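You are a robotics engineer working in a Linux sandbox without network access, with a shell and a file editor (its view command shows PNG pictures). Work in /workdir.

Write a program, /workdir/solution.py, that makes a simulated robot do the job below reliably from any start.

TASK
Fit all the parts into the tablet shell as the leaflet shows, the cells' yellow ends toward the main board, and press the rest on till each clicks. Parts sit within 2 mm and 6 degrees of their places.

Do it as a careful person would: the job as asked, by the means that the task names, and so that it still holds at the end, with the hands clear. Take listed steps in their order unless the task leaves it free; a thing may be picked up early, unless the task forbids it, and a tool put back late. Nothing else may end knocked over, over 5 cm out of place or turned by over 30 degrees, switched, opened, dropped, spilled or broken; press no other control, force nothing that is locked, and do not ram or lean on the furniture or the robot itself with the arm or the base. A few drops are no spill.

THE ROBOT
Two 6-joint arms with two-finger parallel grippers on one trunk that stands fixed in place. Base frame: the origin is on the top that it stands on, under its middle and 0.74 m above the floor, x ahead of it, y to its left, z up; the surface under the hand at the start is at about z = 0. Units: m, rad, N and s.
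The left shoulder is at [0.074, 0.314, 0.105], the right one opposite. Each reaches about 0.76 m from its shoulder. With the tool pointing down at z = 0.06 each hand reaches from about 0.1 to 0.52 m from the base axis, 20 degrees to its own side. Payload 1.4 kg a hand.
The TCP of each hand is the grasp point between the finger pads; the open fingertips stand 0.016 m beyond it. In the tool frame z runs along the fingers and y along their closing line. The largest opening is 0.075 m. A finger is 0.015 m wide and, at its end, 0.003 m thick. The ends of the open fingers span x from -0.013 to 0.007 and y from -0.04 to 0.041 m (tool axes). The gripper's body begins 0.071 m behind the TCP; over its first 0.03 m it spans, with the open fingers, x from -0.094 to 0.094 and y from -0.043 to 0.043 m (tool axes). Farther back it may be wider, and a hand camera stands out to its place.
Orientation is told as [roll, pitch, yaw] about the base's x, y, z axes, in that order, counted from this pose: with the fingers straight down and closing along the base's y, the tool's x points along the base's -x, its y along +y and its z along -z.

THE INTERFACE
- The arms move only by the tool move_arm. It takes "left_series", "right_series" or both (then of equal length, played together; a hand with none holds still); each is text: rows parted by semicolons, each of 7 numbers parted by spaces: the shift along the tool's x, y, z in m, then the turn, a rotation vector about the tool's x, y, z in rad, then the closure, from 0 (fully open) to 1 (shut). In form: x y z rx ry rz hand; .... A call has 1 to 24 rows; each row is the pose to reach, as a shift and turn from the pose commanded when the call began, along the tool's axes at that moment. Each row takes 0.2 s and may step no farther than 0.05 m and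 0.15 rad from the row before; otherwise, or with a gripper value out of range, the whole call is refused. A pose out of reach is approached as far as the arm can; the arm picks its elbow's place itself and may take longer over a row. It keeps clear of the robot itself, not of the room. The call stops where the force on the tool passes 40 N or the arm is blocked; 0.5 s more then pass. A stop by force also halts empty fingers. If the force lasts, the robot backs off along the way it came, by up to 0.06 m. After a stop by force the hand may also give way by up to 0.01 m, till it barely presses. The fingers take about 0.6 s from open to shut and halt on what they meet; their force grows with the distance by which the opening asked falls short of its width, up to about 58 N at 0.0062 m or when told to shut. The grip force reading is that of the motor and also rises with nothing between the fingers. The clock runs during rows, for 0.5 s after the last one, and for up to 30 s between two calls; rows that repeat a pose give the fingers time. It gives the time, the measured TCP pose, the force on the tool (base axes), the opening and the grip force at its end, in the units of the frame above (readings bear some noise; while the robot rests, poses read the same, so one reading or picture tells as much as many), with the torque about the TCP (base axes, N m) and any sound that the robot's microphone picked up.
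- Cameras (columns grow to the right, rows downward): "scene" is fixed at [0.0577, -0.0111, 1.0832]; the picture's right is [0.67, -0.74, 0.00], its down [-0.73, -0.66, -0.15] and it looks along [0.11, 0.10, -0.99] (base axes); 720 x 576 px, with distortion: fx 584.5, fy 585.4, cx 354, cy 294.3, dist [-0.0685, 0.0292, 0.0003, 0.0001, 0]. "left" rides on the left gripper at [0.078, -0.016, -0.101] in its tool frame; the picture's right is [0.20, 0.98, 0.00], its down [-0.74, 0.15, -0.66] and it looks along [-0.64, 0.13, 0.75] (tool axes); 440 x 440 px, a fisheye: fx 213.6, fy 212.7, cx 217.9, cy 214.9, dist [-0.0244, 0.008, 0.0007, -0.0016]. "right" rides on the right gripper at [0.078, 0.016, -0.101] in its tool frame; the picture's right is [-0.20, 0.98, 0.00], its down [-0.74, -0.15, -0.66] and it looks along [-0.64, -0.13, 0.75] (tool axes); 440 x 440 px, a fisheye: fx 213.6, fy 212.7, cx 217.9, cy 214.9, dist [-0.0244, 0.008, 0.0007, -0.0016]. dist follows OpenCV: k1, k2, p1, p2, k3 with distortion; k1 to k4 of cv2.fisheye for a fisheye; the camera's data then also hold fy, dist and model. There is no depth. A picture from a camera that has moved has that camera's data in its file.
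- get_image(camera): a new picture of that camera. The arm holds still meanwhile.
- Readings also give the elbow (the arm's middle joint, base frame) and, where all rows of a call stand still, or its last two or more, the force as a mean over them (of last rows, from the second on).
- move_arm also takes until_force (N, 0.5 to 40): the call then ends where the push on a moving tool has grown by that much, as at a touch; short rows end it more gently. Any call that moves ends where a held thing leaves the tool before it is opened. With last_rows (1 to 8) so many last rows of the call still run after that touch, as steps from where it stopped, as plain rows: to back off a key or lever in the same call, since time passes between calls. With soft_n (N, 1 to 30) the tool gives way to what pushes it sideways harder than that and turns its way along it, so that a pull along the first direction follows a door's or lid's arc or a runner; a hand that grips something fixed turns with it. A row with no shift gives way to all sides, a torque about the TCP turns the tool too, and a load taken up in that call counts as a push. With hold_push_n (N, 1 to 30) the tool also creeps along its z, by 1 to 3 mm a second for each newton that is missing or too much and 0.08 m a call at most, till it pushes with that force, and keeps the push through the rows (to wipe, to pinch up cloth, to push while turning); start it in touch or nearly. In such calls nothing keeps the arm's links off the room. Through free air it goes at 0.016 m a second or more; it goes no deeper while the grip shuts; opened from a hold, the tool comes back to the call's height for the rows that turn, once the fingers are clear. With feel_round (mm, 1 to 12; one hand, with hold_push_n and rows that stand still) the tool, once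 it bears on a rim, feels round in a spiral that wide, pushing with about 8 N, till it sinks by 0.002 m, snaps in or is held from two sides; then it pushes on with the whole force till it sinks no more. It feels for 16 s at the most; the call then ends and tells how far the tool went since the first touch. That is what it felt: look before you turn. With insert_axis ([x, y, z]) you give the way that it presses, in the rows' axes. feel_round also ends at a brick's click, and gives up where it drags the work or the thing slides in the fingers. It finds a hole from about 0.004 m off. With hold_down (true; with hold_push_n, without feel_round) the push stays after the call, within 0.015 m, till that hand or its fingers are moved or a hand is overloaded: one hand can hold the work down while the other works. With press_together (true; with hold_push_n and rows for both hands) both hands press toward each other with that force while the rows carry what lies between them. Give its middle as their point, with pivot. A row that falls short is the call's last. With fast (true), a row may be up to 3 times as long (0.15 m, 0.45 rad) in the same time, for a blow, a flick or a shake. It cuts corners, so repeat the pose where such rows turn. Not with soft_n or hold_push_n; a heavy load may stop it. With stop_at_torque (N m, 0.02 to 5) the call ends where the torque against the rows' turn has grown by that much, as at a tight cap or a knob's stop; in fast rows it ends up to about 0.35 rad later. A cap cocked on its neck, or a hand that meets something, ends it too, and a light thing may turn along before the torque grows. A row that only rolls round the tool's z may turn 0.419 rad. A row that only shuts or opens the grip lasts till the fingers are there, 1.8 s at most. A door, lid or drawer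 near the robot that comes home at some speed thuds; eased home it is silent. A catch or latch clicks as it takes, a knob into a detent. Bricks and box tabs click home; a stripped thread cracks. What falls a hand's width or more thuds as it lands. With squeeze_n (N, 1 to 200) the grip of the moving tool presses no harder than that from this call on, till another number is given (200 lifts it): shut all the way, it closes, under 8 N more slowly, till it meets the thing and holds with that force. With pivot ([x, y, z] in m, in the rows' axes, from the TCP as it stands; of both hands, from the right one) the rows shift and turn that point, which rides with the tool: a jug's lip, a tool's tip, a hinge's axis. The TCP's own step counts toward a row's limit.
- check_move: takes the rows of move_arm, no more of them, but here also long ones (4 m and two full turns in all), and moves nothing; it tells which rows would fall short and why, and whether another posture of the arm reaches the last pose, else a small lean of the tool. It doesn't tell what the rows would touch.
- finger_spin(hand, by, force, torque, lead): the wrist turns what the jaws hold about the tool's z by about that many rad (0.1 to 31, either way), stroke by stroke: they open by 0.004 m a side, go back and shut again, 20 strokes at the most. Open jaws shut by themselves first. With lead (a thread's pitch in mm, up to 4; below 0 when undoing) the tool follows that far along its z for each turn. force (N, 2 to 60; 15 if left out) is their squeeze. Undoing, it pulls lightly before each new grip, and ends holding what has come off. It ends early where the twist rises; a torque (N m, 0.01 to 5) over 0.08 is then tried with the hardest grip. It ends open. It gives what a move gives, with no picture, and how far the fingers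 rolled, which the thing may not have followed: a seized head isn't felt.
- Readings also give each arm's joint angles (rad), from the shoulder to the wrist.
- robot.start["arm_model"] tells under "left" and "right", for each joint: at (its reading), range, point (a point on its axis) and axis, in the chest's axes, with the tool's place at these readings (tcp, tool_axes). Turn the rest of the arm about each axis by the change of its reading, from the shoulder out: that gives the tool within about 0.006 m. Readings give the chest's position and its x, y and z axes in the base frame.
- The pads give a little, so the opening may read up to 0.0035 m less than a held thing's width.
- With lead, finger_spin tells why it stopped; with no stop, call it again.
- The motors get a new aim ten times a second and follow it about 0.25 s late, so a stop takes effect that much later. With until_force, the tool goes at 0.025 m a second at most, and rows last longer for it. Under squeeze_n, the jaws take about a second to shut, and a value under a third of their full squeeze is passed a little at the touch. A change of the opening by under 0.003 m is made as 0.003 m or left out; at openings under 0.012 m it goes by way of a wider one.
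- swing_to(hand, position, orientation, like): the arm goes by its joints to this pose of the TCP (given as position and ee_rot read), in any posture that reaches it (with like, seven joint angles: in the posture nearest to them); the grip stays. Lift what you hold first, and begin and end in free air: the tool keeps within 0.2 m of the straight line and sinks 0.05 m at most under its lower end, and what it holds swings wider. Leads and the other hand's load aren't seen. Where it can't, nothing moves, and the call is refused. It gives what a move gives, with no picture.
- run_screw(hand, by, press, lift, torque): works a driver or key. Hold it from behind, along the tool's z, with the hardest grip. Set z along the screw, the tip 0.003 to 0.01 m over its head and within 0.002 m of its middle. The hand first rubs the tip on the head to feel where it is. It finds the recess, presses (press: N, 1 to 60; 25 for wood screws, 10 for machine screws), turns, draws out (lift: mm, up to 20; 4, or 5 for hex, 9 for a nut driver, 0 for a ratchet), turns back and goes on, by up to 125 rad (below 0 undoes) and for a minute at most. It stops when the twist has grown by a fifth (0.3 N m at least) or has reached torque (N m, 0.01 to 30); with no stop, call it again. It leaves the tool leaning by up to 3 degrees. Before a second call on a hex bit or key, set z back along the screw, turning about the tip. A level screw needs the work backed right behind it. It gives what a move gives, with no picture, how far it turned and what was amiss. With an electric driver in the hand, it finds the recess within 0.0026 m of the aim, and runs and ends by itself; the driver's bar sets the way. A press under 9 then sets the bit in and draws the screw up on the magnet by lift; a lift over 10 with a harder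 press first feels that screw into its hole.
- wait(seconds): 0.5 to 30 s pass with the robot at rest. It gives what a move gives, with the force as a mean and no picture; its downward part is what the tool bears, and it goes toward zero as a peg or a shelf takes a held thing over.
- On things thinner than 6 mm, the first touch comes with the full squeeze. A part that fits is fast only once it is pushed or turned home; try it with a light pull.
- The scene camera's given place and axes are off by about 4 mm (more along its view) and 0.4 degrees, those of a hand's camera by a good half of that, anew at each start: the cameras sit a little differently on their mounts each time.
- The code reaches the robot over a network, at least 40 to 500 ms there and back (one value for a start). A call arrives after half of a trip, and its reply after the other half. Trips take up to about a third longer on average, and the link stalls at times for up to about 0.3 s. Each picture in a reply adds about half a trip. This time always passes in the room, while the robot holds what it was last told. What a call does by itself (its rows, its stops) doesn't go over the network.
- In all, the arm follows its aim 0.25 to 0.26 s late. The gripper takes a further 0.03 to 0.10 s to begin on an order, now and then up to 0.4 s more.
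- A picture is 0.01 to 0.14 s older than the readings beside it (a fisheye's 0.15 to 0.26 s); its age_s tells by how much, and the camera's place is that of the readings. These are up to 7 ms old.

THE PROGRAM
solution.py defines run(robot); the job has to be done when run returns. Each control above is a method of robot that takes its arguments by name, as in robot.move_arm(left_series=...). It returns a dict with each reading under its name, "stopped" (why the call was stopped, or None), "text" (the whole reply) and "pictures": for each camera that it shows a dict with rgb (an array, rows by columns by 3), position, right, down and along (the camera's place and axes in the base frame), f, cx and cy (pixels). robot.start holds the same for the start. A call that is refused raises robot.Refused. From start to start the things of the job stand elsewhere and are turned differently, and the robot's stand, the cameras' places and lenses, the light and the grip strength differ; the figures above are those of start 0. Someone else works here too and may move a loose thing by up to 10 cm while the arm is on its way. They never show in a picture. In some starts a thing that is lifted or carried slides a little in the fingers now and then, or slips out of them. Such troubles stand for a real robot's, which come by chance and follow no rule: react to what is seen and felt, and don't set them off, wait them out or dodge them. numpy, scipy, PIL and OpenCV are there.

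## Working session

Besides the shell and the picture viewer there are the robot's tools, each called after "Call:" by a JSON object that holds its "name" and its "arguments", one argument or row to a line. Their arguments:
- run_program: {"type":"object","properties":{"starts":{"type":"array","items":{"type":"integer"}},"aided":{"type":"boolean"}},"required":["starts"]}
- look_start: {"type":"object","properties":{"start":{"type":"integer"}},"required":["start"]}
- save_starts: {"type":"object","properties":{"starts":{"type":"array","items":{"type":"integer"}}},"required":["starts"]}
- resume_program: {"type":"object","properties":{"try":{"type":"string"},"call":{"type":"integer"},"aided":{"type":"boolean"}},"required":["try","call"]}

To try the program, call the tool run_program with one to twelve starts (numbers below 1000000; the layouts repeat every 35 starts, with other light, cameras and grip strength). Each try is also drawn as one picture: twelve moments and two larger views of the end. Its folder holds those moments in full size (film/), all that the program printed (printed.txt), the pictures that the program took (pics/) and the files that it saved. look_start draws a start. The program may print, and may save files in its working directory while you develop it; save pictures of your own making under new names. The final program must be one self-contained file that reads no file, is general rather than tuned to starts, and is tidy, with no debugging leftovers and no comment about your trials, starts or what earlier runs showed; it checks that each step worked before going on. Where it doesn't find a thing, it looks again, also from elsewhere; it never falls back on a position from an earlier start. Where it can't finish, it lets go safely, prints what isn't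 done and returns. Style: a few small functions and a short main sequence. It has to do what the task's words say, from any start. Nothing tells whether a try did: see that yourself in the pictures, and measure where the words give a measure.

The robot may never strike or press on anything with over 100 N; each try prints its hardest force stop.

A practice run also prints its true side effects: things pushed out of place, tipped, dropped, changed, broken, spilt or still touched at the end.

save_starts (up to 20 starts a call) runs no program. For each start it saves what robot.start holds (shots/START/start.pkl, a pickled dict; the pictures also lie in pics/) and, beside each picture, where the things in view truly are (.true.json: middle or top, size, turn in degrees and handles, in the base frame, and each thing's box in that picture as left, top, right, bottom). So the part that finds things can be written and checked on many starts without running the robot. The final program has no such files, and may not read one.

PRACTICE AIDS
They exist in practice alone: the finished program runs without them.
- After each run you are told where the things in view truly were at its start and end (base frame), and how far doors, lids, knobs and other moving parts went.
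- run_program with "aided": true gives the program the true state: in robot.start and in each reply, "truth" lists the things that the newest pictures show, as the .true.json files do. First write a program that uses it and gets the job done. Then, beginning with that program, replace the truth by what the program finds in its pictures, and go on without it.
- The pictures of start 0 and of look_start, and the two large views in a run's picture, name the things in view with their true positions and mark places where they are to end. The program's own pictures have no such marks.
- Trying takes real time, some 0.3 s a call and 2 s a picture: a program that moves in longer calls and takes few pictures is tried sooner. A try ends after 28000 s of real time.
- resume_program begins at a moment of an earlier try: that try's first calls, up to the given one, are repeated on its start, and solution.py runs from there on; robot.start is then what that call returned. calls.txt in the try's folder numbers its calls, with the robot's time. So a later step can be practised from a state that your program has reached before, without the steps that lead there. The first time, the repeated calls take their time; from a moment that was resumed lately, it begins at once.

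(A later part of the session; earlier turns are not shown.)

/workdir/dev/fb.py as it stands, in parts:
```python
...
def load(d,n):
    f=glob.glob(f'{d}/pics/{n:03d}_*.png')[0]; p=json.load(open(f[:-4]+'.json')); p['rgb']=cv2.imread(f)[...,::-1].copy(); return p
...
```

View /workdir/v/a.png

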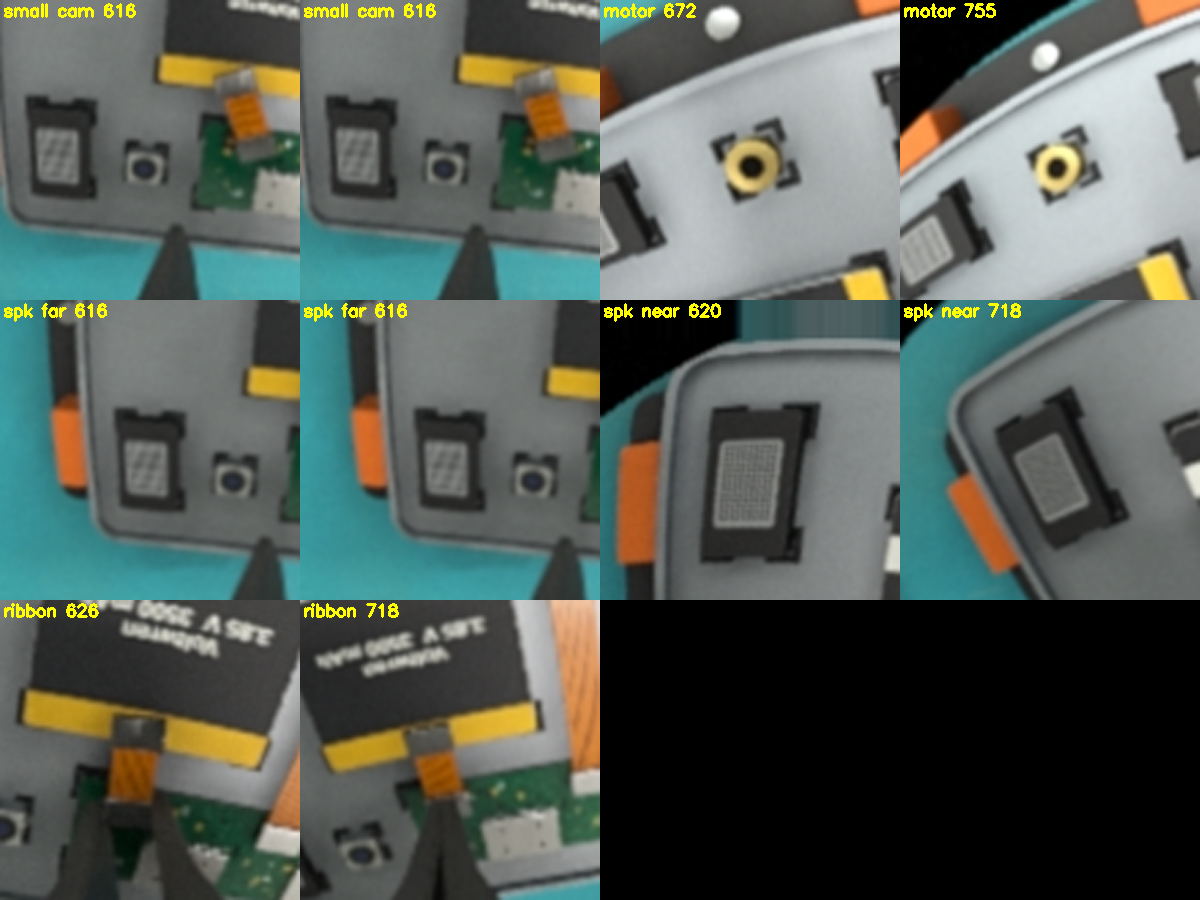

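```bash
cd /workdir && cat > dev/t170.py <<'E'
import glob,json,numpy as np,re,sys,cv2
SH={426:(.215,-.41),427:(.315,-.11),428:(.315,-.21),429:(.315,-.06),430:(.315,.09),431:(.315,-.21),432:(.315,.09),433:(.315,-.21),434:(.265,-.36),435:(.315,-.21)}
tiles=[]
for s in SH:
    if s==431: continue
    d=f'/workdir/runs/066_start{s}'
    seq=''.join({'move_arm':'m','get_image':'i','swing_to':'S','check_move':'c','wait':'w'}[l.split()[3]] for l in open(d+'/calls.txt'))
    fs=[f for f in sorted(glob.glob(d+'/pics/*.json'),key=lambda f:int(f.split('/')[-1].split('_')[0])) if 'true' not in f and int(f.split('/')[-1].split('_')[0])>0]
    assert len(fs)==seq.count('i'),(len(fs),seq.count('i'))
    out=[]
    for m in re.finditer('cc+m+i',seq):
        f=fs[seq[:m.end()].count('i')-1]
        if 'scene' in f: continue
        j=json.load(open(f)); side=-1 if 'left' in f else 1
        R=np.array([j['right'],j['down'],j['along']]).T
        T=np.array([[-.2*side,.98,0],[-.74,-.15*side,-.66],[-.64,-.13*side,.75]]).T
        tool=R@np.linalg.inv(T); tip=np.array(j['position'])+tool@(np.array([0,0,.017])-[.078,.016*side,-.101])
        inside=abs(tip[0]-SH[s][0])<.09 and abs(tip[1]-SH[s][1])<.13
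        n=int(f.split('/')[-1].split('_')[0])
        out.append(f"{n}:{tip[0]*1e3:.0f},{tip[1]*1e3:.0f}{'*IN*' if inside else ''}")
        if inside:
            t=cv2.resize(cv2.imread(f[:-5]+'.png')[40:260,110:330],(300,300),interpolation=cv2.INTER_CUBIC); cv2.putText(t,f'{s} {n}',(3,16),0,.55,(0,255,255),2); tiles.append(t)
    print(s,len(out),' '.join(out))
while len(tiles)%5: tiles.append(tiles[0]*0)
cv2.imwrite('/workdir/v/a.png',np.vstack([np.hstack(tiles[i:i+5]) for i in range(0,len(tiles),5)]))
E
python3 dev/t170.py
```

```text
426 19 35:53,-453 95:58,-664 139:225,-4 168:-62,-370 203:145,-95 239:149,-144 275:150,-198 323:220,-80 377:218,-123 428:163,-521*IN* 470:220,-169 509:223,-218 534:161,-313*IN* 562:125,-722 597:130,-667 645:181,-791 686:58,-770 725:63,-726 760:181,-688
427 21 28:374,-394 32:357,-389 82:217,-311 115:194,-108 166:430,-77 208:209,-24 242:185,201 283:198,151 361:212,119 402:282,113 440:269,154 485:258,199 511:189,14 558:242,241 583:184,14 623:283,-363 657:282,-300 694:354,-425 735:225,-424 774:226,-378 811:334,-314
428 18 50:333,-627 97:235,-402 140:316,226 146:309,222 186:106,90 215:255,83 264:249,34 298:247,-16 335:318,8 370:316,-37 407:324,51 442:324,97 484:306,-453 519:303,-395 554:372,-515 589:248,-508 628:247,-467 662:355,-409
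429 18 19:117,-4 73:214,-280 122:432,-3 157:170,177 193:256,305 230:243,253 268:232,207 385:293,171 421:308,215 466:319,255 512:332,297 537:188,66 578:275,-347 615:285,-287 648:323,-424 683:204,-398 722:215,-351 770:332,-313
430 20 40:352,-312 50:357,-300 67:321,-309 101:168,135 152:223,-101 198:166,30 234:131,453 261:267,386 296:267,335 334:266,282 376:339,395 416:338,355 460:341,309 504:340,267 556:293,-158 608:296,-104 646:364,-211 695:223,-206 743:224,-172 792:343,-135
432 17 60:149,-156 115:203,-117 163:506,389 205:438,146 237:248,433 279:243,384 328:243,334 366:321,441 402:316,398 440:312,356 480:312,313 540:280,-172 593:281,-111 638:344,-234 677:201,-223 724:210,-180 777:323,-156
433 17 15:423,-558 58:191,-466 102:174,-73 129:162,84 159:272,97 194:273,45 251:271,-4 292:339,118 337:342,68 376:342,24 413:340,-21 449:278,-500 501:257,-444 543:360,-538 578:226,-529 618:240,-569 652:311,-442
434 19 37:100,-446 97:102,-598 142:268,40 173:146,-66 207:207,-56 247:205,-106 284:208,-155 322:275,-174 361:278,-131 396:278,-87 433:278,-41 469:171,-653 508:176,-594 545:236,-720 595:111,-705 616:303,-397*IN* 645:294,-318*IN* 682:116,-663 723:227,-610
435 18 15:337,-582 63:190,-422 113:202,-45 123:132,26 164:303,233 207:248,111 245:240,63 290:244,14 328:315,-7 363:316,39 414:315,84 461:310,128 509:244,-509 548:257,-455 584:297,-589 624:171,-554 663:183,-514 702:306,-477
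```

View /workdir/v/a.png

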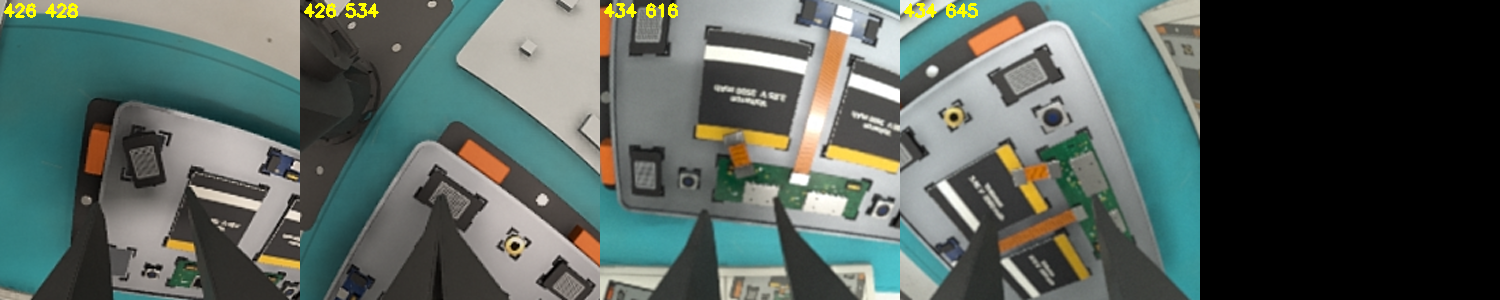

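```bash
cd /workdir && python3 - <<'E'
import glob,cv2,numpy as np
tiles=[]
for s,a,b in (426,384,428),(434,603,645):
    fs=sorted((int(f.split('/')[-1].split('_')[0]),f) for f in glob.glob(f'runs/066_start{s}/pics/*.png'))
    for n,f in fs:
        if a<=n<=b and 'scene' not in f:
            t=cv2.resize(cv2.imread(f)[90:270,130:310],(220,220),interpolation=cv2.INTER_CUBIC); cv2.putText(t,f'{s} {n}',(3,16),0,.55,(0,255,255),2); tiles.append(t)
while len(tiles)%8: tiles.append(tiles[0]*0)
cv2.imwrite('v/a.png',np.vstack([np.hstack(tiles[i:i+8]) for i in range(0,len(tiles),8)]))
E
cmp solution.py bak/final_v3.py && echo unchanged
```

```text
unchanged
```

View /workdir/v/a.png

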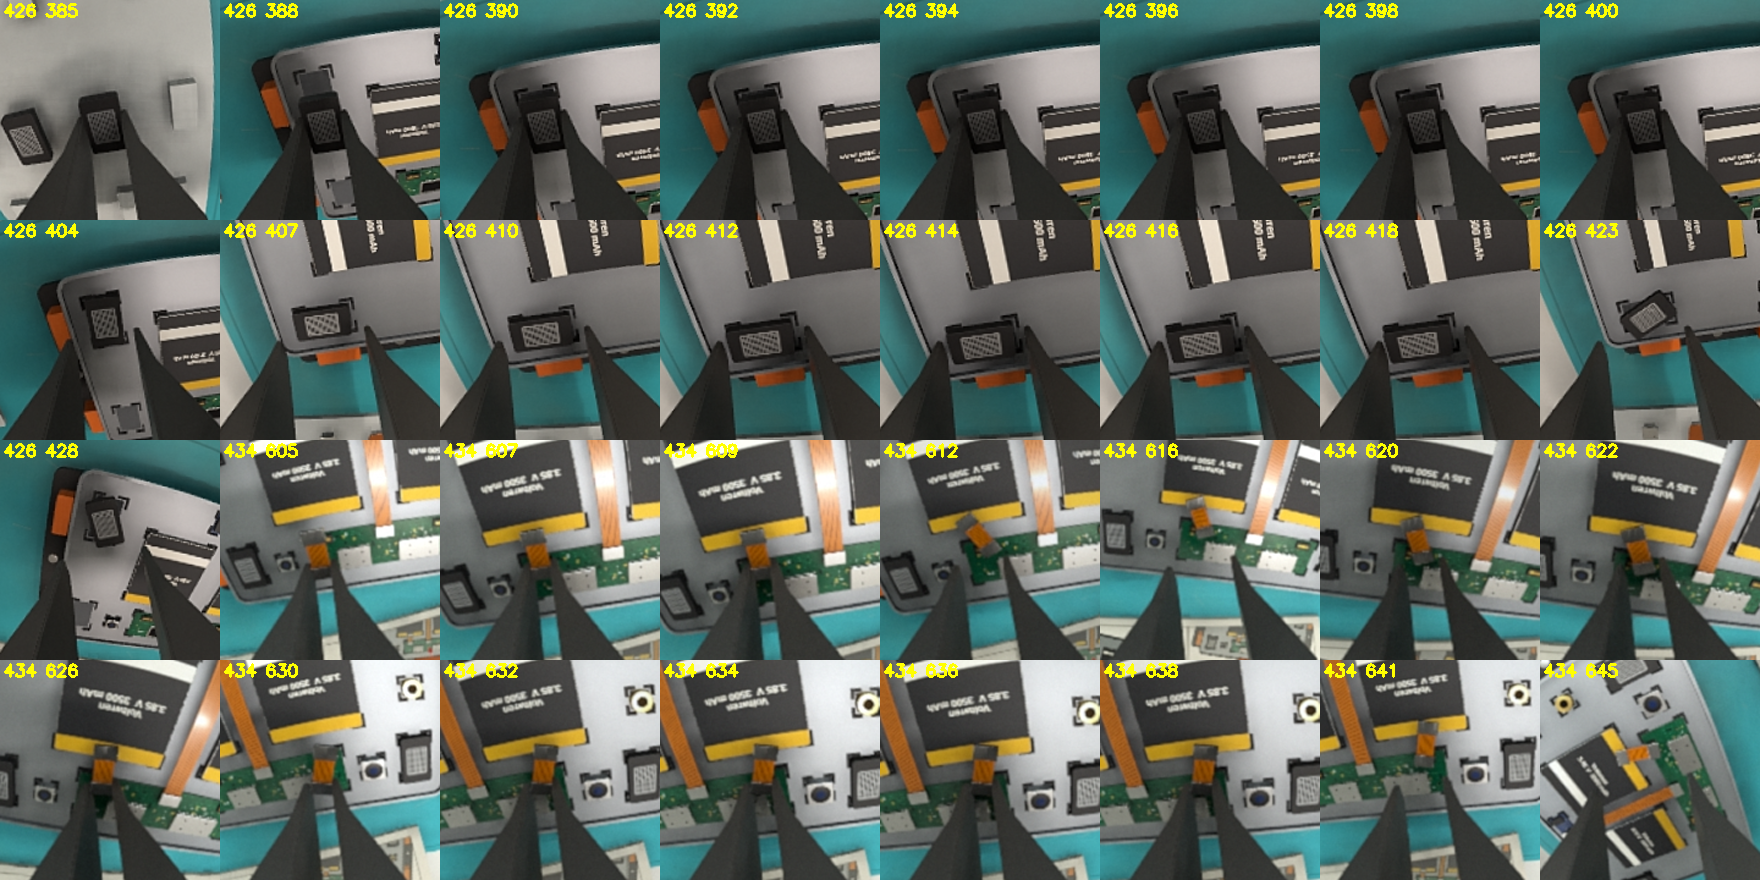

